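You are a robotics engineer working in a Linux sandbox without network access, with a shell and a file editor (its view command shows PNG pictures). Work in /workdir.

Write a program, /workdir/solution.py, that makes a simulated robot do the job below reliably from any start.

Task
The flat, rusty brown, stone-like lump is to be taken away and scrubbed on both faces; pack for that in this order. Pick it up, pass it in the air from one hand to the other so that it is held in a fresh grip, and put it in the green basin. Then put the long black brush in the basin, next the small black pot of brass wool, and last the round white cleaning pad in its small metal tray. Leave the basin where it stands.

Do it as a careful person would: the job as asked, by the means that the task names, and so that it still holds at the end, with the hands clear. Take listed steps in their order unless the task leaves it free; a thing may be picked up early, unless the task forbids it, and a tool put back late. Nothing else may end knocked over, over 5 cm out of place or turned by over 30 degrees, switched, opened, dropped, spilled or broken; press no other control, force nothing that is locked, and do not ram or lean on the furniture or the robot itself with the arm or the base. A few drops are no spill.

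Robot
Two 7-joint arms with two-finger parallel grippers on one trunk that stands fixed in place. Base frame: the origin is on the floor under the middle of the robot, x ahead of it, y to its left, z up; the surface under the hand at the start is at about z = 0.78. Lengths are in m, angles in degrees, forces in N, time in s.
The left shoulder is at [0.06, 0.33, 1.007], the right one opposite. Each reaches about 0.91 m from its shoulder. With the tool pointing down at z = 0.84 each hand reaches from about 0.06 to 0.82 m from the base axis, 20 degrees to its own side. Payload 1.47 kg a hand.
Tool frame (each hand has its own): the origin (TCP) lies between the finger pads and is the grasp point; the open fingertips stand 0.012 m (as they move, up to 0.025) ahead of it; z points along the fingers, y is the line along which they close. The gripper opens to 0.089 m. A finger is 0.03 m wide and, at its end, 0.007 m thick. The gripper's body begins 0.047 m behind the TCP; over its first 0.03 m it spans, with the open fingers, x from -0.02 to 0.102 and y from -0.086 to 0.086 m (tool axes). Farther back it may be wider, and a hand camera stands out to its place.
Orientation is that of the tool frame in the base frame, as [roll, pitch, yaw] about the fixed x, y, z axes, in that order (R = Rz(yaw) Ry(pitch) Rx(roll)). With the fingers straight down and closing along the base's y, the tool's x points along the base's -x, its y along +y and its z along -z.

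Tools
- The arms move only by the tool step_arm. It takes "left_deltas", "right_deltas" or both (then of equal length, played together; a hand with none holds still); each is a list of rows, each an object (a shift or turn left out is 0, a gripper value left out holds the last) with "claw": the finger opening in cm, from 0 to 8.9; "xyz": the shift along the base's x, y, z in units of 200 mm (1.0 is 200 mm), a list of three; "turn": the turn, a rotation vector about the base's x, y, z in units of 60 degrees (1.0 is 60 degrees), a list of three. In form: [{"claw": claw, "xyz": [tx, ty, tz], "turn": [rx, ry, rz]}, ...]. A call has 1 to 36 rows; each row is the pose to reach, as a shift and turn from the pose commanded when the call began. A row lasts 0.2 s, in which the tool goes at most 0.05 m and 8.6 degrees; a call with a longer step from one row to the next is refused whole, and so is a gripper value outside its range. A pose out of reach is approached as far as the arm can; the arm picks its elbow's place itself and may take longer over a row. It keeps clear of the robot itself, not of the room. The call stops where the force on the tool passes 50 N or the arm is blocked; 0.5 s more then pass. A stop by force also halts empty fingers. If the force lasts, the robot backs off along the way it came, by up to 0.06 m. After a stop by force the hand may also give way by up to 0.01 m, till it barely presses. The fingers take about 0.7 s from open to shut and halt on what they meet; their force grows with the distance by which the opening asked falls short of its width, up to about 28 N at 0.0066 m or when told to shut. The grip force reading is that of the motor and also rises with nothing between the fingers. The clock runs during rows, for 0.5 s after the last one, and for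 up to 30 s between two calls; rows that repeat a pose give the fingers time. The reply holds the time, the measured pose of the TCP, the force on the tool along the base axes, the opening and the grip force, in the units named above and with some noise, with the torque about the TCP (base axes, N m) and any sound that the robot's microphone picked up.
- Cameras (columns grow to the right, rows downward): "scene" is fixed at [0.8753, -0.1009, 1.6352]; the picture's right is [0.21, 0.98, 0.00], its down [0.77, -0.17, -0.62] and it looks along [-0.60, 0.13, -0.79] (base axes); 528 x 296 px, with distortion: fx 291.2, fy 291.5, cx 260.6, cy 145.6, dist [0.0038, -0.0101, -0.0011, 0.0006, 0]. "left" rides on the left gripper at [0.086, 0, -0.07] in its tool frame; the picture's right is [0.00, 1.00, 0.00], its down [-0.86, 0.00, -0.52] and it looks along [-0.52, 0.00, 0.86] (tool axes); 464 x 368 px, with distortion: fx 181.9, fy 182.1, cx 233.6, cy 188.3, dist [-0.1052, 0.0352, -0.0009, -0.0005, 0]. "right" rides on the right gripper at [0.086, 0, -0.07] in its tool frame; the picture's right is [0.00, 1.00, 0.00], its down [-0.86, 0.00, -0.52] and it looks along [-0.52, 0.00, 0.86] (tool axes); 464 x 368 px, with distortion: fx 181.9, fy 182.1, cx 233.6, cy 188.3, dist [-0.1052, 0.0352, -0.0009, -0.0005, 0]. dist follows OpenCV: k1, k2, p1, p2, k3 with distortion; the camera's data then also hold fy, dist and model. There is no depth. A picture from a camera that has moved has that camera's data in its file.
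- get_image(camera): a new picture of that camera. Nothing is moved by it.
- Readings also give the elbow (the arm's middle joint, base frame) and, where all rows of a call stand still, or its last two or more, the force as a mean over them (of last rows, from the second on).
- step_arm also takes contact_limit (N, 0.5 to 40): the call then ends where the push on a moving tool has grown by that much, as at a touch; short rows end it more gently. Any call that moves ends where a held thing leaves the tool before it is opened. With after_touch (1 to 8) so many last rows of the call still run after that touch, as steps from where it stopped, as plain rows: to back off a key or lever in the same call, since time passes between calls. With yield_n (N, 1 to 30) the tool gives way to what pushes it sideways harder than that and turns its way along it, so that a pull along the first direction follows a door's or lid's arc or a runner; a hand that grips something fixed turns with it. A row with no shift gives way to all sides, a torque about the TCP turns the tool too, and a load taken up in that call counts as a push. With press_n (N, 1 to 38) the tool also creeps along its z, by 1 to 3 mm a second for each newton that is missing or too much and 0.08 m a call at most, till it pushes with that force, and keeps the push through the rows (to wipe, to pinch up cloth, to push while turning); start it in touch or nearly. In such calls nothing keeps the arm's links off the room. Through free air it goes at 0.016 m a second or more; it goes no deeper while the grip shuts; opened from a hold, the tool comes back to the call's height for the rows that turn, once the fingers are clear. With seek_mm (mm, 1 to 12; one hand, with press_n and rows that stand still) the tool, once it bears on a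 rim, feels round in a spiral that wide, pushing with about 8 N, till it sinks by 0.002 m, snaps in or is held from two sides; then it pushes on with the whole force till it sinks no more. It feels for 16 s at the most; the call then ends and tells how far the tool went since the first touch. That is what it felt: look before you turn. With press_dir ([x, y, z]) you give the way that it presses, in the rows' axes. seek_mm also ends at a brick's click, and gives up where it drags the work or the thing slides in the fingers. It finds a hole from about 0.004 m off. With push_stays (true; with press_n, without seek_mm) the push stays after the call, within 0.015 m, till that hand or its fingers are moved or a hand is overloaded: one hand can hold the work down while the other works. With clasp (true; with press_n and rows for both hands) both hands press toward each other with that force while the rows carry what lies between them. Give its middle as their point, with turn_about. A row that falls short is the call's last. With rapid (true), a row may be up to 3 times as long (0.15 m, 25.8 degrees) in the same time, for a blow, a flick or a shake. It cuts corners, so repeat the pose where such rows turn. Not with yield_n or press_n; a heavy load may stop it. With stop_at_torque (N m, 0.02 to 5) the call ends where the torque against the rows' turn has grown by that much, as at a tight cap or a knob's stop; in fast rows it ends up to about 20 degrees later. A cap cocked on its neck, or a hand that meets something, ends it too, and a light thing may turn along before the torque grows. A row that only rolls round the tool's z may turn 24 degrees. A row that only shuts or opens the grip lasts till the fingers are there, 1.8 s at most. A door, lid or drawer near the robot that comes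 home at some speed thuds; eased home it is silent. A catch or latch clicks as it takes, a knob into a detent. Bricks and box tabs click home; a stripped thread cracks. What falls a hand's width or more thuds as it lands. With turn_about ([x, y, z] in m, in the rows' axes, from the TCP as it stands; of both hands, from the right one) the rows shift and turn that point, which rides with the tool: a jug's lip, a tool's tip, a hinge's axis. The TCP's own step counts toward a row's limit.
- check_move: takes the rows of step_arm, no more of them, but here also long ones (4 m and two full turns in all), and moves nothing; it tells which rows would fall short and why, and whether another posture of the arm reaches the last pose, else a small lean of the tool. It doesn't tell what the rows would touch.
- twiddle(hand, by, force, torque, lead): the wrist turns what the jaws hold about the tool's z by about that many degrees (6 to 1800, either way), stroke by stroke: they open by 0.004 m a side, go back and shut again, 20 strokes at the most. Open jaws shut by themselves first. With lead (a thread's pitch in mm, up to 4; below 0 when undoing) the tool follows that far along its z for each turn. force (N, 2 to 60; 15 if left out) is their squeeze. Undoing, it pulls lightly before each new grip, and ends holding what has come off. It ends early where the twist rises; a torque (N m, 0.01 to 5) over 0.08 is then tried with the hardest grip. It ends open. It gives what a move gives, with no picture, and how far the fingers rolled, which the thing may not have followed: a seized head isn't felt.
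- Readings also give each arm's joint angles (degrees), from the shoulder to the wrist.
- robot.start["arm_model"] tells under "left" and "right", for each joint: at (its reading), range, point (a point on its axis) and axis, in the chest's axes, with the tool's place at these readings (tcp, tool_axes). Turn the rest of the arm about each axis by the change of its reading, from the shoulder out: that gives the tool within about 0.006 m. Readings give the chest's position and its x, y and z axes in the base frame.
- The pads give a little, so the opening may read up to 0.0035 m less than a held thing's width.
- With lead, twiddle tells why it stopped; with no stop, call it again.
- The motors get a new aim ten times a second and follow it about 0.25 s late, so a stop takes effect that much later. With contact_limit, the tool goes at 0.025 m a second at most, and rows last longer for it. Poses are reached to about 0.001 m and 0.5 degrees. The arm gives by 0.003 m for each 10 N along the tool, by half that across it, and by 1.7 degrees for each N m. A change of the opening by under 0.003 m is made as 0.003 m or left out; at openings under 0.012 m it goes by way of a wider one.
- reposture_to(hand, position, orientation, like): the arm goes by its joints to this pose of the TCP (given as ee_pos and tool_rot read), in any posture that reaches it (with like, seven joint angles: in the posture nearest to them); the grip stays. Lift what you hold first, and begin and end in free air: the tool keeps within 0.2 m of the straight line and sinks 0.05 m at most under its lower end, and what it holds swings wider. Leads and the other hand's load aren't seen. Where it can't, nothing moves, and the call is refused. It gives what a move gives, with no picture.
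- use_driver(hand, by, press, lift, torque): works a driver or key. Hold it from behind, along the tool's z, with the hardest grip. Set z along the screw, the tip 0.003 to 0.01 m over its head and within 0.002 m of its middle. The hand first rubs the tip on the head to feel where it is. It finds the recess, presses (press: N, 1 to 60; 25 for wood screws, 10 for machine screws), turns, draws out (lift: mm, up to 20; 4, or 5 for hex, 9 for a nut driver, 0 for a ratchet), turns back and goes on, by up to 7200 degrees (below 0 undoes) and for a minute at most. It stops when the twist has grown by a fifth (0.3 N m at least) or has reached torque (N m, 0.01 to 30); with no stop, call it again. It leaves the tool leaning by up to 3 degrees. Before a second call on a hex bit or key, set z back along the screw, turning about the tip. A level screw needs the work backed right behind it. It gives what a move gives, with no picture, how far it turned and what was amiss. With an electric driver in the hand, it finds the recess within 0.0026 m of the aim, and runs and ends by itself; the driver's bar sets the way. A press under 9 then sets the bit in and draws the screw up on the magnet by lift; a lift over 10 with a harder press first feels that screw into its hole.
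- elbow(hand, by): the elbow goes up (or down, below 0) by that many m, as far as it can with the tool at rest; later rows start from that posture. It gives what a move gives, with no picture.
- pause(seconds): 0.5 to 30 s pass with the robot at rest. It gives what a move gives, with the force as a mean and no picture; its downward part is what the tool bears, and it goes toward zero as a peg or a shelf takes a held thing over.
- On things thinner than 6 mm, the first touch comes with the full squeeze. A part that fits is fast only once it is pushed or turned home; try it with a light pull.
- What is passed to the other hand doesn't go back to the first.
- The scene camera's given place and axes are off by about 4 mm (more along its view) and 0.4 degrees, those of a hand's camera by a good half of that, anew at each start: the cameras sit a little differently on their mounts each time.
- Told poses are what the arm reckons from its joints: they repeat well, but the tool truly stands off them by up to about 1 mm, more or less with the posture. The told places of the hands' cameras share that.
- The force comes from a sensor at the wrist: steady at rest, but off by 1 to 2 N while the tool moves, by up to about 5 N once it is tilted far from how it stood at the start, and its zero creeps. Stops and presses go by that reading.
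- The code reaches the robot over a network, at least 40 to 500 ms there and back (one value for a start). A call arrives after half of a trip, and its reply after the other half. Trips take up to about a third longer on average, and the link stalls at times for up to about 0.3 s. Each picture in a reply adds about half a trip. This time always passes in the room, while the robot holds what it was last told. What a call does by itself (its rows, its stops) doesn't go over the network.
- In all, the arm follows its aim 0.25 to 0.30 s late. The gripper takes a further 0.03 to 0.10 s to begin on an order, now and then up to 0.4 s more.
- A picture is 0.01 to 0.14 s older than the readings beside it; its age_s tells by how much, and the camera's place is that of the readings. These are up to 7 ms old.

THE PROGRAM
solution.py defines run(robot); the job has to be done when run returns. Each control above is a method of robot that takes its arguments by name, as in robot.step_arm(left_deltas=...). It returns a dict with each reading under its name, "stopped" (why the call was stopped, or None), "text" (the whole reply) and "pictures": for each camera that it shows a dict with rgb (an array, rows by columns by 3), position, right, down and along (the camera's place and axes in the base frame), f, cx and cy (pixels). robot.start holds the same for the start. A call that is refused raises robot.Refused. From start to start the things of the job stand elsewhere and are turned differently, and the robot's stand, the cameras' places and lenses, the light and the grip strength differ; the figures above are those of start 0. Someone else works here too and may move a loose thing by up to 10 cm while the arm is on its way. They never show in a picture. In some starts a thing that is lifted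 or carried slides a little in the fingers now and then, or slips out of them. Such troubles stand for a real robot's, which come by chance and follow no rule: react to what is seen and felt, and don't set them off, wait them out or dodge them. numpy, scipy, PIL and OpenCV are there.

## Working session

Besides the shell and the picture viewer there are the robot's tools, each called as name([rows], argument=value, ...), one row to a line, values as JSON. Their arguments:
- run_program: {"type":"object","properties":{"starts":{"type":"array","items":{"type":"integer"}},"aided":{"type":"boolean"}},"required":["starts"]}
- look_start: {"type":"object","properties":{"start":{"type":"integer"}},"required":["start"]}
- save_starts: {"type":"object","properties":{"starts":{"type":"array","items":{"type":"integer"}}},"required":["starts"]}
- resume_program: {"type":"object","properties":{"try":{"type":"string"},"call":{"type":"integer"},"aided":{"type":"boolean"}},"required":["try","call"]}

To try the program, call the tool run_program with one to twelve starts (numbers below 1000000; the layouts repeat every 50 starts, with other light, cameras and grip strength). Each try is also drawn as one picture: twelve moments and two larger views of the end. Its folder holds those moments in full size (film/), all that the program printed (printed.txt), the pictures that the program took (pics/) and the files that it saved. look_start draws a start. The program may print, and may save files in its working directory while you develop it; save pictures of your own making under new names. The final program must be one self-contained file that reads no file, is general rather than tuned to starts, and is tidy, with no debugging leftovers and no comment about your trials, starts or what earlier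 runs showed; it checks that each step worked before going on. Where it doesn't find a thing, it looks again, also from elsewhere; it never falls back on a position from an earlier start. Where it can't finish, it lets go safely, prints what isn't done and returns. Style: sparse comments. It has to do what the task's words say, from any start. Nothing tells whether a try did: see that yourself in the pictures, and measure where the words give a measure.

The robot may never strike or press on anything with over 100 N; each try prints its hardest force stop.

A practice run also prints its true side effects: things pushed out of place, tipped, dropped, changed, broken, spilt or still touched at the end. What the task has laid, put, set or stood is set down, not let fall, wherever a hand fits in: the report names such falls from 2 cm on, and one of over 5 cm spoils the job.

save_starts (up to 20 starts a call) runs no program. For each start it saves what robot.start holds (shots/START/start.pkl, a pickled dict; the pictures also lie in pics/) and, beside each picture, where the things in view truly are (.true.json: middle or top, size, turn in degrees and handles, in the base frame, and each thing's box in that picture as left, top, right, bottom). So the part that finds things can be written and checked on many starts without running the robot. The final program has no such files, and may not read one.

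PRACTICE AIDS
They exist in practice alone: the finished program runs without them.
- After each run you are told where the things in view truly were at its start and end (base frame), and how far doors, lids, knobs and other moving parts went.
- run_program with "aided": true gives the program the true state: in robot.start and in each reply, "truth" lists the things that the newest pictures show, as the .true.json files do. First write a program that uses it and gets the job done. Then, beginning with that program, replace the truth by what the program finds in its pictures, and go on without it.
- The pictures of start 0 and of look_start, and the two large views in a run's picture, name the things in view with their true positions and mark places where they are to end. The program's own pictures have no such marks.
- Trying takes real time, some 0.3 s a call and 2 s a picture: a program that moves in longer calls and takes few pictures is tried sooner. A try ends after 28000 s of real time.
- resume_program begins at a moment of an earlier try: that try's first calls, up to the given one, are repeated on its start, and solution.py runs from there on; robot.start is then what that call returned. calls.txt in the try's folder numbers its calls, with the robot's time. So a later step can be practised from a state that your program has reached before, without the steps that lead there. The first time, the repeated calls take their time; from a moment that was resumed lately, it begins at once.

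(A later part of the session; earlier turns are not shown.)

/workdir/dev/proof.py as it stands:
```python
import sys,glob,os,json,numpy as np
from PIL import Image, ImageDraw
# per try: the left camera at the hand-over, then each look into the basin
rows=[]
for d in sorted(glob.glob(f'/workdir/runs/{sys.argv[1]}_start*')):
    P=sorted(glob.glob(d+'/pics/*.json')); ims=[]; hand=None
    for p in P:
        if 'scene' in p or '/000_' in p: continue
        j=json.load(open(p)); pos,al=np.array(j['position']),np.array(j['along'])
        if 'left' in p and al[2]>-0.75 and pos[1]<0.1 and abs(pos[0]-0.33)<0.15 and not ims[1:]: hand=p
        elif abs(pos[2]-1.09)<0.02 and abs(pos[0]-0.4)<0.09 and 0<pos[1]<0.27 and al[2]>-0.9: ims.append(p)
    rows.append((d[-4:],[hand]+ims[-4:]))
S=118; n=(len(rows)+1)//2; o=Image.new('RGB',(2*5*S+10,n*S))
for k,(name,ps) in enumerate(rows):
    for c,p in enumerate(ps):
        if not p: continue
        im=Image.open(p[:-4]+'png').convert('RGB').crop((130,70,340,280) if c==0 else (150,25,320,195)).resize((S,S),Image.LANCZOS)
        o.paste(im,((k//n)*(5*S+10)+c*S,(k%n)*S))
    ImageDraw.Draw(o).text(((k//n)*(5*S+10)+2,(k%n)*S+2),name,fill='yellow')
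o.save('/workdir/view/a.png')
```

run_program(starts=[1047,1048,1049,1050,1051,1052,1053,1054,1055,1056,1057,1058])

```text
start 1047: the program ran to its end; ended at 263 s after 111 calls; force stops 0; side effects: none; picture: runs/059_start1047/film.png
truly, at the start (base frame, m): rusty scrap iron lump middle [0.264, -0.119, 0.792], turned -59.0 degrees; basin top [0.34, 0.18, 0.784], turned 90.0 degrees; flux brush middle [0.62, 0.035, 0.789], turned 94.0 degrees; brass wool tip cleaner middle [0.54, 0.18, 0.795], turned 90.0 degrees; alcohol pad middle [0.625, 0.19, 0.787], turned 90.0 degrees; basin middle [0.34, 0.18, 0.833], turned 90.0 degrees; insulating tape middle [0.5, -0.115, 0.789], turned 90.0 degrees; lid middle [0.52, -0.02, 0.798], turned 90.0 degrees; rosin tin middle [0.52, -0.02, 0.79], turned 90.0 degrees; tube neck board middle [0.535, -0.231, 0.789], turned 90.0 degrees; soldering iron middle [0.573, 0.28, 0.825], turned -180.0 degrees; solder reel middle [0.566, 0.078, 0.794], turned 70.0 degrees; soldering station middle [0.544, 0.43, 0.83], turned 90.0 degrees
truly, at the end (base frame, m): rusty scrap iron lump middle [0.344, 0.12, 0.796], turned -144.0 degrees; basin top [0.34, 0.18, 0.784], turned 90.0 degrees; flux brush middle [0.294, 0.186, 0.793], turned 82.0 degrees; brass wool tip cleaner middle [0.342, 0.228, 0.799], turned 82.0 degrees; alcohol pad middle [0.395, 0.182, 0.791], turned 62.0 degrees; cross screwdriver middle [0.23, -0.4, 0.795], turned 90.0 degrees; soldering station middle [0.544, 0.43, 0.83], turned 90.0 degrees; soldering station plug middle [0.52, 0.703, 0.88], turned 0.0 degrees; soldering station cord middle [0.514, 0.61, 0.794]; anode cap middle [0.545, -0.395, 0.787], turned 90.0 degrees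; basin middle [0.34, 0.18, 0.833], turned 90.0 degrees; temperature dial middle [0.618, 0.448, 0.813], turned to 0.0 degrees (shut 0.0, open 270.0); soldering station switch middle [0.611, 0.394, 0.814], turned to -12.0 degrees (shut -12.0, open 12.0); soldering iron middle [0.573, 0.28, 0.825], turned -180.0 degrees; tube neck board middle [0.535, -0.231, 0.789], turned 90.0 degrees
truly, parts that move: temperature dial turns from 0 (shut) to 270 (open) degrees: 0 at the start, 0 to 0 on the way, 0 at the end; soldering station switch turns from -12 (shut) to 12 (open) degrees: -12 at the start, -12 to -12 on the way, -12 at the end
All four things are in the basin.

start 1048: the program ran to its end; ended at 269 s after 112 calls; force stops 0; side effects: none; picture: runs/059_start1048/film.png
truly, at the start (base frame, m): rusty scrap iron lump middle [0.268, -0.237, 0.792], turned 5.0 degrees; basin top [0.34, 0.13, 0.784], turned 90.0 degrees; flux brush middle [0.62, -0.015, 0.789], turned 94.0 degrees; brass wool tip cleaner middle [0.54, 0.13, 0.795], turned 90.0 degrees; alcohol pad middle [0.657, 0.125, 0.787], turned 129.0 degrees; lid middle [0.52, -0.07, 0.798], turned 90.0 degrees; basin middle [0.34, 0.13, 0.833], turned 90.0 degrees; insulating tape middle [0.5, -0.165, 0.789], turned 90.0 degrees; solder reel middle [0.566, 0.027, 0.794], turned 70.0 degrees; tube neck board middle [0.535, -0.281, 0.789], turned 90.0 degrees
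truly, at the end (base frame, m): rusty scrap iron lump middle [0.342, 0.084, 0.796], turned -140.0 degrees; basin top [0.34, 0.13, 0.784], turned 90.0 degrees; flux brush middle [0.288, 0.135, 0.793], turned 85.0 degrees; brass wool tip cleaner middle [0.338, 0.181, 0.799], turned 74.0 degrees; alcohol pad middle [0.409, 0.143, 0.791], turned -6.0 degrees; cross screwdriver middle [0.23, -0.45, 0.795], turned 90.0 degrees; soldering station plug middle [0.52, 0.653, 0.88], turned 0.0 degrees; soldering station middle [0.544, 0.38, 0.83], turned 90.0 degrees; soldering station cord middle [0.514, 0.56, 0.794]; anode cap middle [0.545, -0.445, 0.787], turned 90.0 degrees; temperature dial middle [0.619, 0.398, 0.813], turned to 0.0 degrees (shut 0.0, open 270.0); tube neck board middle [0.535, -0.281, 0.789], turned 90.0 degrees; soldering station switch middle [0.611, 0.344, 0.814], turned to -12.0 degrees (shut -12.0, open 12.0); basin middle [0.34, 0.13, 0.833], turned 90.0 degrees
truly, parts that move: temperature dial turns from 0 (shut) to 270 (open) degrees: 0 at the start, 0 to 0 on the way, 0 at the end; soldering station switch turns from -12 (shut) to 12 (open) degrees: -12 at the start, -12 to -12 on the way, -12 at the end
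All four things are in the basin.

start 1049: the program ran to its end; ended at 346 s after 156 calls; force stops 0; side effects: none; picture: runs/059_start1049/film.png
truly, at the start (base frame, m): rusty scrap iron lump middle [0.381, -0.123, 0.792], turned -142.0 degrees; basin top [0.39, 0.13, 0.784], turned 90.0 degrees; flux brush middle [0.67, -0.015, 0.789], turned 94.0 degrees; brass wool tip cleaner middle [0.59, 0.13, 0.795], turned 90.0 degrees; alcohol pad middle [0.702, 0.123, 0.787], turned 86.0 degrees; basin middle [0.39, 0.13, 0.833], turned 90.0 degrees; lid middle [0.57, -0.07, 0.798], turned 90.0 degrees; insulating tape middle [0.55, -0.165, 0.789], turned 90.0 degrees; rosin tin middle [0.57, -0.07, 0.79], turned 90.0 degrees; soldering iron middle [0.623, 0.23, 0.825], turned -180.0 degrees; solder reel middle [0.616, 0.027, 0.794], turned 70.0 degrees
truly, at the end (base frame, m): rusty scrap iron lump middle [0.388, 0.071, 0.796], turned 30.0 degrees; basin top [0.39, 0.13, 0.784], turned 90.0 degrees; flux brush middle [0.339, 0.138, 0.793], turned 79.0 degrees; brass wool tip cleaner middle [0.39, 0.179, 0.799], turned 59.0 degrees; alcohol pad middle [0.44, 0.143, 0.791], turned 31.0 degrees; cross screwdriver middle [0.28, -0.45, 0.795], turned 90.0 degrees; soldering station plug middle [0.57, 0.653, 0.88], turned 0.0 degrees; soldering station middle [0.594, 0.38, 0.83], turned 90.0 degrees; soldering station cord middle [0.564, 0.56, 0.794]; anode cap middle [0.595, -0.445, 0.787], turned 90.0 degrees; basin middle [0.39, 0.13, 0.833], turned 90.0 degrees; tube neck board middle [0.585, -0.281, 0.789], turned 90.0 degrees
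truly, parts that move: soldering station switch turns from -12 (shut) to 12 (open) degrees: -12 at the start, -12 to -12 on the way, -12 at the end; temperature dial turns from 0 (shut) to 270 (open) degrees: 0 at the start, 0 to 0 on the way, 0 at the end
the rusty lump slipped from the right hand; fetching it again
the rusty lump slipped from the right hand; fetching it again
All four things are in the basin.

start 1050: the program ran to its end; ended at 257 s after 112 calls; force stops 0; side effects: none; picture: runs/059_start1050/film.png
truly, at the start (base frame, m): rusty scrap iron lump middle [0.309, -0.211, 0.792], turned -61.0 degrees; basin top [0.34, 0.13, 0.784], turned 90.0 degrees; flux brush middle [0.62, -0.015, 0.789], turned 94.0 degrees; brass wool tip cleaner middle [0.54, 0.13, 0.795], turned 90.0 degrees; alcohol pad middle [0.616, 0.123, 0.787], turned 86.0 degrees; basin middle [0.34, 0.13, 0.833], turned 90.0 degrees; lid middle [0.52, -0.07, 0.798], turned 90.0 degrees; insulating tape middle [0.5, -0.165, 0.789], turned 90.0 degrees; soldering iron middle [0.573, 0.23, 0.825], turned -180.0 degrees; rosin tin middle [0.52, -0.07, 0.79], turned 90.0 degrees; solder reel middle [0.566, 0.027, 0.794], turned 70.0 degrees; soldering iron stand middle [0.58, 0.23, 0.807], turned 90.0 degrees; soldering station middle [0.544, 0.38, 0.83], turned 90.0 degrees; tube neck board middle [0.535, -0.281, 0.789], turned 90.0 degrees; soldering station switch middle [0.611, 0.344, 0.814], turned to -12.0 degrees (shut -12.0, open 12.0)
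truly, at the end (base frame, m): rusty scrap iron lump middle [0.344, 0.081, 0.796], turned -142.0 degrees; basin top [0.34, 0.13, 0.784], turned 90.0 degrees; flux brush middle [0.289, 0.135, 0.793], turned 85.0 degrees; brass wool tip cleaner middle [0.342, 0.179, 0.799], turned 44.0 degrees; alcohol pad middle [0.413, 0.144, 0.791], turned -59.0 degrees; cross screwdriver middle [0.23, -0.45, 0.795], turned 90.0 degrees; soldering station plug middle [0.52, 0.653, 0.88], turned 0.0 degrees; soldering station middle [0.544, 0.38, 0.83], turned 90.0 degrees; soldering station cord middle [0.514, 0.56, 0.794]; anode cap middle [0.545, -0.445, 0.787], turned 90.0 degrees; temperature dial middle [0.619, 0.398, 0.813], turned to 0.0 degrees (shut 0.0, open 270.0); tube neck board middle [0.535, -0.281, 0.789], turned 90.0 degrees; soldering station switch middle [0.611, 0.344, 0.814], turned to -12.0 degrees (shut -12.0, open 12.0); basin middle [0.34, 0.13, 0.833], turned 90.0 degrees
truly, parts that move: soldering station switch turns from -12 (shut) to 12 (open) degrees: -12 at the start, -12 to -12 on the way, -12 at the end; temperature dial turns from 0 (shut) to 270 (open) degrees: 0 at the start, 0 to 0 on the way, 0 at the end
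All four things are in the basin.

start 1051: the program ran to its end; ended at 267 s after 112 calls; force stops 0; side effects: none; picture: runs/059_start1051/film.png
truly, at the start (base frame, m): rusty scrap iron lump middle [0.38, -0.234, 0.792], turned -173.0 degrees; basin top [0.34, 0.13, 0.784], turned 90.0 degrees; flux brush middle [0.62, -0.015, 0.789], turned 94.0 degrees; brass wool tip cleaner middle [0.54, 0.13, 0.795], turned 90.0 degrees; alcohol pad middle [0.649, 0.125, 0.787], turned -25.0 degrees; basin middle [0.34, 0.13, 0.833], turned 90.0 degrees; lid middle [0.52, -0.07, 0.798], turned 90.0 degrees; insulating tape middle [0.5, -0.165, 0.789], turned 90.0 degrees; rosin tin middle [0.52, -0.07, 0.79], turned 90.0 degrees; soldering iron middle [0.573, 0.23, 0.825], turned -180.0 degrees; soldering station middle [0.544, 0.38, 0.83], turned 90.0 degrees; tube neck board middle [0.535, -0.281, 0.789], turned 90.0 degrees; solder reel middle [0.566, 0.027, 0.794], turned 70.0 degrees; soldering iron stand middle [0.58, 0.23, 0.807], turned 90.0 degrees
truly, at the end (base frame, m): rusty scrap iron lump middle [0.342, 0.079, 0.796], turned 35.0 degrees; basin top [0.34, 0.13, 0.784], turned 90.0 degrees; flux brush middle [0.286, 0.135, 0.793], turned 84.0 degrees; brass wool tip cleaner middle [0.34, 0.178, 0.799], turned 74.0 degrees; alcohol pad middle [0.412, 0.143, 0.791], turned -180.0 degrees; cross screwdriver middle [0.23, -0.45, 0.795], turned 90.0 degrees; soldering station middle [0.544, 0.38, 0.83], turned 90.0 degrees; soldering station cord middle [0.514, 0.56, 0.794]; anode cap middle [0.545, -0.445, 0.787], turned 90.0 degrees; degaussing lead middle [0.599, -0.556, 0.8]; tube screw middle [0.57, -0.682, 0.837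], turned 99.0 degrees; tube neck board middle [0.535, -0.281, 0.789], turned 90.0 degrees; basin middle [0.34, 0.13, 0.833], turned 90.0 degrees
truly, parts that move: soldering station switch turns from -12 (shut) to 12 (open) degrees: -12 at the start, -12 to -12 on the way, -12 at the end
All four things are in the basin.

start 1052: the program ran to its end; ended at 300 s after 128 calls; force stops 0; side effects: none; picture: runs/059_start1052/film.png
truly, at the start (base frame, m): rusty scrap iron lump middle [0.29, -0.208, 0.792], turned 68.0 degrees; basin top [0.34, 0.13, 0.784], turned 90.0 degrees; flux brush middle [0.62, -0.015, 0.789], turned 94.0 degrees; brass wool tip cleaner middle [0.54, 0.13, 0.795], turned 90.0 degrees; alcohol pad middle [0.64, 0.127, 0.787], turned 41.0 degrees; basin middle [0.34, 0.13, 0.833], turned 90.0 degrees; lid middle [0.52, -0.07, 0.798], turned 90.0 degrees; insulating tape middle [0.5, -0.165, 0.789], turned 90.0 degrees; rosin tin middle [0.52, -0.07, 0.79], turned 90.0 degrees; soldering iron middle [0.573, 0.23, 0.825], turned -180.0 degrees; tube neck board middle [0.535, -0.281, 0.789], turned 90.0 degrees; solder reel middle [0.566, 0.027, 0.794], turned 70.0 degrees; soldering station middle [0.544, 0.38, 0.83], turned 90.0 degrees; soldering iron stand middle [0.58, 0.23, 0.807], turned 90.0 degrees
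truly, at the end (base frame, m): rusty scrap iron lump middle [0.344, 0.084, 0.796], turned -141.0 degrees; basin top [0.34, 0.13, 0.784], turned 90.0 degrees; flux brush middle [0.289, 0.136, 0.793], turned 84.0 degrees; brass wool tip cleaner middle [0.338, 0.179, 0.799], turned 80.0 degrees; alcohol pad middle [0.406, 0.142, 0.791], turned -104.0 degrees; cross screwdriver middle [0.23, -0.45, 0.795], turned 90.0 degrees; soldering station plug middle [0.52, 0.653, 0.88], turned 0.0 degrees; soldering station middle [0.544, 0.38, 0.83], turned 90.0 degrees; soldering station cord middle [0.514, 0.56, 0.794]; anode cap middle [0.545, -0.445, 0.787], turned 90.0 degrees; degaussing lead middle [0.599, -0.556, 0.8]; tube screw middle [0.57, -0.682, 0.837], turned 99.0 degrees; temperature dial middle [0.619, 0.398, 0.813], turned to 0.0 degrees (shut 0.0, open 270.0); tube neck board middle [0.535, -0.281, 0.789], turned 90.0 degrees; soldering station switch middle [0.611, 0.344, 0.814], turned to -12.0 degrees (shut -12.0, open 12.0); basin middle [0.34, 0.13, 0.833], turned 90.0 degrees
truly, parts that move: temperature dial turns from 0 (shut) to 270 (open) degrees: 0 at the start, 0 to 0 on the way, 0 at the end; soldering station switch turns from -12 (shut) to 12 (open) degrees: -12 at the start, -12 to -12 on the way, -12 at the end; lighter lever slides from 0 (shut) to 3 (open) mm: -0 at the start, -0 to -0 on the way, -0 at the end
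the pot of brass wool slipped from the left hand; fetching it again
All four things are in the basin.

start 1053: the program ran to its end; ended at 268 s after 112 calls; force stops 0; side effects: none; picture: runs/059_start1053/film.png
truly, at the start (base frame, m): rusty scrap iron lump middle [0.295, -0.236, 0.792], turned 25.0 degrees; basin top [0.34, 0.13, 0.784], turned 90.0 degrees; flux brush middle [0.62, -0.015, 0.789], turned 94.0 degrees; brass wool tip cleaner middle [0.54, 0.13, 0.795], turned 90.0 degrees; alcohol pad middle [0.642, 0.141, 0.787], turned -15.0 degrees; basin middle [0.34, 0.13, 0.833], turned 90.0 degrees; lid middle [0.52, -0.07, 0.798], turned 90.0 degrees; insulating tape middle [0.5, -0.165, 0.789], turned 90.0 degrees; rosin tin middle [0.52, -0.07, 0.79], turned 90.0 degrees; soldering station middle [0.544, 0.38, 0.83], turned 90.0 degrees; soldering iron middle [0.573, 0.23, 0.825], turned -180.0 degrees; solder reel middle [0.566, 0.027, 0.794], turned 70.0 degrees; soldering iron stand middle [0.58, 0.23, 0.807], turned 90.0 degrees; tube neck board middle [0.535, -0.281, 0.789], turned 90.0 degrees
truly, at the end (base frame, m): rusty scrap iron lump middle [0.345, 0.083, 0.796], turned -143.0 degrees; basin top [0.34, 0.13, 0.784], turned 90.0 degrees; flux brush middle [0.29, 0.135, 0.793], turned 85.0 degrees; brass wool tip cleaner middle [0.34, 0.179, 0.799], turned 65.0 degrees; alcohol pad middle [0.411, 0.142, 0.791], turned 119.0 degrees; cross screwdriver middle [0.23, -0.45, 0.795], turned 90.0 degrees; soldering station plug middle [0.52, 0.653, 0.88], turned 0.0 degrees; soldering station middle [0.544, 0.38, 0.83], turned 90.0 degrees; soldering station cord middle [0.514, 0.56, 0.794]; anode cap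 middle [0.545, -0.445, 0.787], turned 90.0 degrees; degaussing lead middle [0.599, -0.556, 0.8]; temperature dial middle [0.619, 0.398, 0.813], turned to 0.0 degrees (shut 0.0, open 270.0); tube neck board middle [0.535, -0.281, 0.789], turned 90.0 degrees; soldering station switch middle [0.611, 0.344, 0.814], turned to -12.0 degrees (shut -12.0, open 12.0); basin middle [0.34, 0.13, 0.833], turned 90.0 degrees
truly, parts that move: temperature dial turns from 0 (shut) to 270 (open) degrees: 0 at the start, 0 to 0 on the way, 0 at the end; soldering station switch turns from -12 (shut) to 12 (open) degrees: -12 at the start, -12 to -12 on the way, -12 at the end
All four things are in the basin.

start 1054: the program ran to its end; ended at 347 s after 147 calls; force stops 0; side effects: none; picture: runs/059_start1054/film.png
truly, at the start (base frame, m): rusty scrap iron lump middle [0.366, -0.123, 0.792], turned -6.0 degrees; basin top [0.34, 0.13, 0.784], turned 90.0 degrees; flux brush middle [0.836, 0.127, 0.789], turned 64.0 degrees; brass wool tip cleaner middle [0.54, 0.13, 0.795], turned 90.0 degrees; alcohol pad middle [0.66, 0.107, 0.787], turned -145.0 degrees; basin middle [0.34, 0.13, 0.833], turned 90.0 degrees; soldering iron middle [0.573, 0.23, 0.825], turned -180.0 degrees; soldering station middle [0.544, 0.38, 0.83], turned 90.0 degrees; lid middle [0.52, -0.07, 0.798], turned 90.0 degrees; soldering iron stand middle [0.58, 0.23, 0.807], turned 90.0 degrees; insulating tape middle [0.5, -0.165, 0.789], turned 90.0 degrees; solder reel middle [0.566, 0.027, 0.794], turned 70.0 degrees; rosin tin middle [0.52, -0.07, 0.79], turned 90.0 degrees; tube neck board middle [0.535, -0.281, 0.789], turned 90.0 degrees
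truly, at the end (base frame, m): rusty scrap iron lump middle [0.343, 0.085, 0.796], turned -138.0 degrees; basin top [0.34, 0.13, 0.784], turned 90.0 degrees; flux brush middle [0.291, 0.136, 0.793], turned 74.0 degrees; brass wool tip cleaner middle [0.346, 0.18, 0.799], turned 55.0 degrees; alcohol pad middle [0.407, 0.142, 0.791], turned 59.0 degrees; cross screwdriver middle [0.23, -0.45, 0.795], turned 90.0 degrees; soldering station plug middle [0.52, 0.653, 0.88], turned 0.0 degrees; soldering station middle [0.544, 0.38, 0.83], turned 90.0 degrees; soldering station cord middle [0.514, 0.56, 0.794]; anode cap middle [0.545, -0.445, 0.787], turned 90.0 degrees; degaussing lead middle [0.599, -0.556, 0.8]; tube screw middle [0.57, -0.682, 0.837], turned 99.0 degrees; temperature dial middle [0.619, 0.398, 0.813], turned to 0.0 degrees (shut 0.0, open 270.0); tube neck board middle [0.535, -0.281, 0.789], turned 90.0 degrees; basin middle [0.34, 0.13, 0.833], turned 90.0 degrees
truly, parts that move: temperature dial turns from 0 (shut) to 270 (open) degrees: 0 at the start, 0 to 0 on the way, 0 at the end; soldering station switch turns from -12 (shut) to 12 (open) degrees: -12 at the start, -12 to -12 on the way, -12 at the end; lighter lever slides from 0 (shut) to 3 (open) mm: -0 at the start, -0 to -0 on the way, -0 at the end
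All four things are in the basin.

start 1055: the program ran to its end; ended at 287 s after 115 calls; force stops 0; side effects: none; picture: runs/059_start1055/film.png
truly, at the start (base frame, m): rusty scrap iron lump middle [0.337, -0.314, 0.792], turned 149.0 degrees; basin top [0.34, 0.13, 0.784], turned 90.0 degrees; flux brush middle [0.333, -0.141, 0.789], turned -171.0 degrees; brass wool tip cleaner middle [0.54, 0.13, 0.795], turned 90.0 degrees; alcohol pad middle [0.655, 0.133, 0.787], turned -164.0 degrees; basin middle [0.34, 0.13, 0.833], turned 90.0 degrees; insulating tape middle [0.5, -0.165, 0.789], turned 90.0 degrees; lid middle [0.52, -0.07, 0.798], turned 90.0 degrees; tube neck board middle [0.535, -0.281, 0.789], turned 90.0 degrees; rosin tin middle [0.52, -0.07, 0.79], turned 90.0 degrees; soldering iron middle [0.573, 0.23, 0.825], turned -180.0 degrees; solder reel middle [0.566, 0.028, 0.794], turned 70.0 degrees; soldering station middle [0.544, 0.38, 0.83], turned 90.0 degrees; soldering iron stand middle [0.58, 0.23, 0.807], turned 90.0 degrees; cross screwdriver middle [0.23, -0.45, 0.795], turned 90.0 degrees
truly, at the end (base frame, m): rusty scrap iron lump middle [0.342, 0.077, 0.796], turned 29.0 degrees; basin top [0.34, 0.13, 0.784], turned 90.0 degrees; flux brush middle [0.289, 0.134, 0.793], turned 85.0 degrees; brass wool tip cleaner middle [0.338, 0.179, 0.799], turned 54.0 degrees; alcohol pad middle [0.405, 0.142, 0.791], turned 20.0 degrees; cross screwdriver middle [0.23, -0.45, 0.795], turned 90.0 degrees; soldering station middle [0.544, 0.38, 0.83], turned 90.0 degrees; soldering station cord middle [0.514, 0.56, 0.794]; anode cap middle [0.545, -0.445, 0.787], turned 90.0 degrees; degaussing lead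 middle [0.599, -0.556, 0.8]; tube neck board middle [0.535, -0.281, 0.789], turned 90.0 degrees; soldering station switch middle [0.611, 0.344, 0.814], turned to -12.0 degrees (shut -12.0, open 12.0); basin middle [0.34, 0.13, 0.833], turned 90.0 degrees
truly, parts that move: soldering station switch turns from -12 (shut) to 12 (open) degrees: -12 at the start, -12 to -12 on the way, -12 at the end; temperature dial turns from 0 (shut) to 270 (open) degrees: 0 at the start, 0 to 0 on the way, 0 at the end
All four things are in the basin.

start 1056: the program ran to its end; ended at 253 s after 110 calls; force stops 0; side effects: none; picture: runs/059_start1056/film.png
truly, at the start (base frame, m): rusty scrap iron lump middle [0.352, -0.345, 0.792], turned -56.0 degrees; basin top [0.34, 0.13, 0.784], turned 90.0 degrees; flux brush middle [0.62, -0.015, 0.789], turned 94.0 degrees; brass wool tip cleaner middle [0.54, 0.13, 0.795], turned 90.0 degrees; alcohol pad middle [0.625, 0.14, 0.787], turned 90.0 degrees; insulating tape middle [0.5, -0.165, 0.789], turned 90.0 degrees; lid middle [0.52, -0.07, 0.798], turned 90.0 degrees; basin middle [0.34, 0.13, 0.833], turned 90.0 degrees; rosin tin middle [0.52, -0.07, 0.79], turned 90.0 degrees; tube neck board middle [0.535, -0.281, 0.789], turned 90.0 degrees; soldering station middle [0.544, 0.38, 0.83], turned 90.0 degrees; soldering iron middle [0.573, 0.23, 0.825], turned -180.0 degrees; solder reel middle [0.566, 0.028, 0.794], turned 70.0 degrees; soldering iron stand middle [0.58, 0.23, 0.807], turned 90.0 degrees; soldering station switch middle [0.611, 0.344, 0.814], turned to -12.0 degrees (shut -12.0, open 12.0)
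truly, at the end (base frame, m): rusty scrap iron lump middle [0.343, 0.08, 0.796], turned -143.0 degrees; basin top [0.34, 0.13, 0.784], turned 90.0 degrees; flux brush middle [0.29, 0.136, 0.793], turned 85.0 degrees; brass wool tip cleaner middle [0.339, 0.18, 0.799], turned 45.0 degrees; alcohol pad middle [0.406, 0.143, 0.791], turned -25.0 degrees; cross screwdriver middle [0.23, -0.45, 0.795], turned 90.0 degrees; soldering station plug middle [0.52, 0.653, 0.88], turned 0.0 degrees; soldering station middle [0.544, 0.38, 0.83], turned 90.0 degrees; soldering station cord middle [0.514, 0.56, 0.794]; anode cap middle [0.545, -0.445, 0.787], turned 90.0 degrees; temperature dial middle [0.618, 0.398, 0.813], turned to 0.0 degrees (shut 0.0, open 270.0); tube neck board middle [0.535, -0.281, 0.789], turned 90.0 degrees; soldering station switch middle [0.611, 0.344, 0.814], turned to -12.0 degrees (shut -12.0, open 12.0); basin middle [0.34, 0.13, 0.833], turned 90.0 degrees
truly, parts that move: soldering station switch turns from -12 (shut) to 12 (open) degrees: -12 at the start, -12 to -12 on the way, -12 at the end; temperature dial turns from 0 (shut) to 270 (open) degrees: 0 at the start, 0 to 0 on the way, 0 at the end; lighter lever slides from 0 (shut) to 3 (open) mm: -0 at the start, -0 to -0 on the way, -0 at the end
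All four things are in the basin.

start 1057: the program ran to its end; ended at 278 s after 117 calls; force stops 0; side effects: none; picture: runs/059_start1057/film.png
truly, at the start (base frame, m): rusty scrap iron lump middle [0.287, -0.108, 0.792], turned -60.0 degrees; basin top [0.34, 0.18, 0.784], turned 90.0 degrees; flux brush middle [0.62, 0.035, 0.789], turned 94.0 degrees; brass wool tip cleaner middle [0.54, 0.18, 0.795], turned 90.0 degrees; alcohol pad middle [0.649, 0.163, 0.787], turned 93.0 degrees; basin middle [0.34, 0.18, 0.833], turned 90.0 degrees; insulating tape middle [0.5, -0.115, 0.789], turned 90.0 degrees; lid middle [0.52, -0.02, 0.798], turned 90.0 degrees; soldering station middle [0.544, 0.43, 0.83], turned 90.0 degrees; rosin tin middle [0.52, -0.02, 0.79], turned 90.0 degrees
truly, at the end (base frame, m): rusty scrap iron lump middle [0.342, 0.133, 0.796], turned -139.0 degrees; basin top [0.34, 0.18, 0.784], turned 90.0 degrees; flux brush middle [0.289, 0.189, 0.793], turned 82.0 degrees; brass wool tip cleaner middle [0.338, 0.227, 0.799], turned 102.0 degrees; alcohol pad middle [0.411, 0.191, 0.791], turned -46.0 degrees; cross screwdriver middle [0.23, -0.4, 0.795], turned 90.0 degrees; soldering station middle [0.544, 0.43, 0.83], turned 90.0 degrees; soldering station plug middle [0.52, 0.703, 0.88], turned 0.0 degrees; soldering station cord middle [0.514, 0.61, 0.794]; anode cap middle [0.545, -0.395, 0.787], turned 90.0 degrees; basin middle [0.34, 0.18, 0.833], turned 90.0 degrees; degaussing lead middle [0.599, -0.506, 0.8]; temperature dial middle [0.619, 0.448, 0.813], turned to 0.0 degrees (shut 0.0, open 270.0); soldering station switch middle [0.611, 0.394, 0.814], turned to -12.0 degrees (shut -12.0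, open 12.0); soldering iron middle [0.573, 0.28, 0.825], turned -180.0 degrees; tube neck board middle [0.535, -0.231, 0.789], turned 90.0 degrees
truly, parts that move: temperature dial turns from 0 (shut) to 270 (open) degrees: 0 at the start, 0 to 0 on the way, 0 at the end; soldering station switch turns from -12 (shut) to 12 (open) degrees: -12 at the start, -12 to -12 on the way, -12 at the end
All four things are in the basin.

start 1058: the program ran to its end; ended at 285 s after 112 calls; force stops 0; side effects: none; picture: runs/059_start1058/film.png
truly, at the start (base frame, m): rusty scrap iron lump middle [0.317, -0.242, 0.792], turned -24.0 degrees; basin top [0.34, 0.18, 0.784], turned 90.0 degrees; flux brush middle [0.62, 0.035, 0.789], turned 94.0 degrees; brass wool tip cleaner middle [0.54, 0.18, 0.795], turned 90.0 degrees; alcohol pad middle [0.663, 0.184, 0.787], turned -69.0 degrees; lid middle [0.52, -0.02, 0.798], turned 90.0 degrees; insulating tape middle [0.5, -0.115, 0.789], turned 90.0 degrees; rosin tin middle [0.52, -0.02, 0.79], turned 90.0 degrees; tube neck board middle [0.535, -0.231, 0.789], turned 90.0 degrees; solder reel middle [0.566, 0.078, 0.794], turned 70.0 degrees; thick cable offcut middle [0.678, -0.092, 0.784]; small circuit board middle [0.687, -0.162, 0.79], turned 111.0 degrees; basin middle [0.34, 0.18, 0.833], turned 90.0 degrees; capacitor discharger middle [0.677, 0.031, 0.787], turned 102.0 degrees; screen wire middle [0.697, -0.26, 0.81]; neck board wire middle [0.698, -0.31, 0.834]
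truly, at the end (base frame, m): rusty scrap iron lump middle [0.344, 0.132, 0.796], turned -142.0 degrees; basin top [0.34, 0.18, 0.784], turned 90.0 degrees; flux brush middle [0.293, 0.185, 0.793], turned 82.0 degrees; brass wool tip cleaner middle [0.342, 0.23, 0.799], turned 62.0 degrees; alcohol pad middle [0.411, 0.194, 0.791], turned 141.0 degrees; cross screwdriver middle [0.23, -0.4, 0.795], turned 90.0 degrees; soldering station middle [0.544, 0.43, 0.83], turned 90.0 degrees; soldering station plug middle [0.52, 0.703, 0.88], turned 0.0 degrees; soldering station cord middle [0.514, 0.61, 0.794]; anode cap middle [0.545, -0.395, 0.787], turned 90.0 degrees; tube screw middle [0.571, -0.632, 0.837], turned 99.0 degrees; basin middle [0.34, 0.18, 0.833], turned 90.0 degrees; degaussing lead middle [0.599, -0.506, 0.8]; temperature dial middle [0.618, 0.448, 0.813], turned to 0.0 degrees (shut 0.0, open 270.0); soldering station switch middle [0.611, 0.394, 0.814], turned to -12.0 degrees (shut -12.0, open 12.0); soldering iron middle [0.573, 0.28, 0.825], turned -180.0 degrees
truly, parts that move: temperature dial turns from 0 (shut) to 270 (open) degrees: 0 at the start, 0 to 0 on the way, 0 at the end; soldering station switch turns from -12 (shut) to 12 (open) degrees: -12 at the start, -12 to -12 on the way, -12 at the end
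All four things are in the basin.
```

```bash
cd /workdir/dev; python proof.py 059
```

```text
(no output)
```

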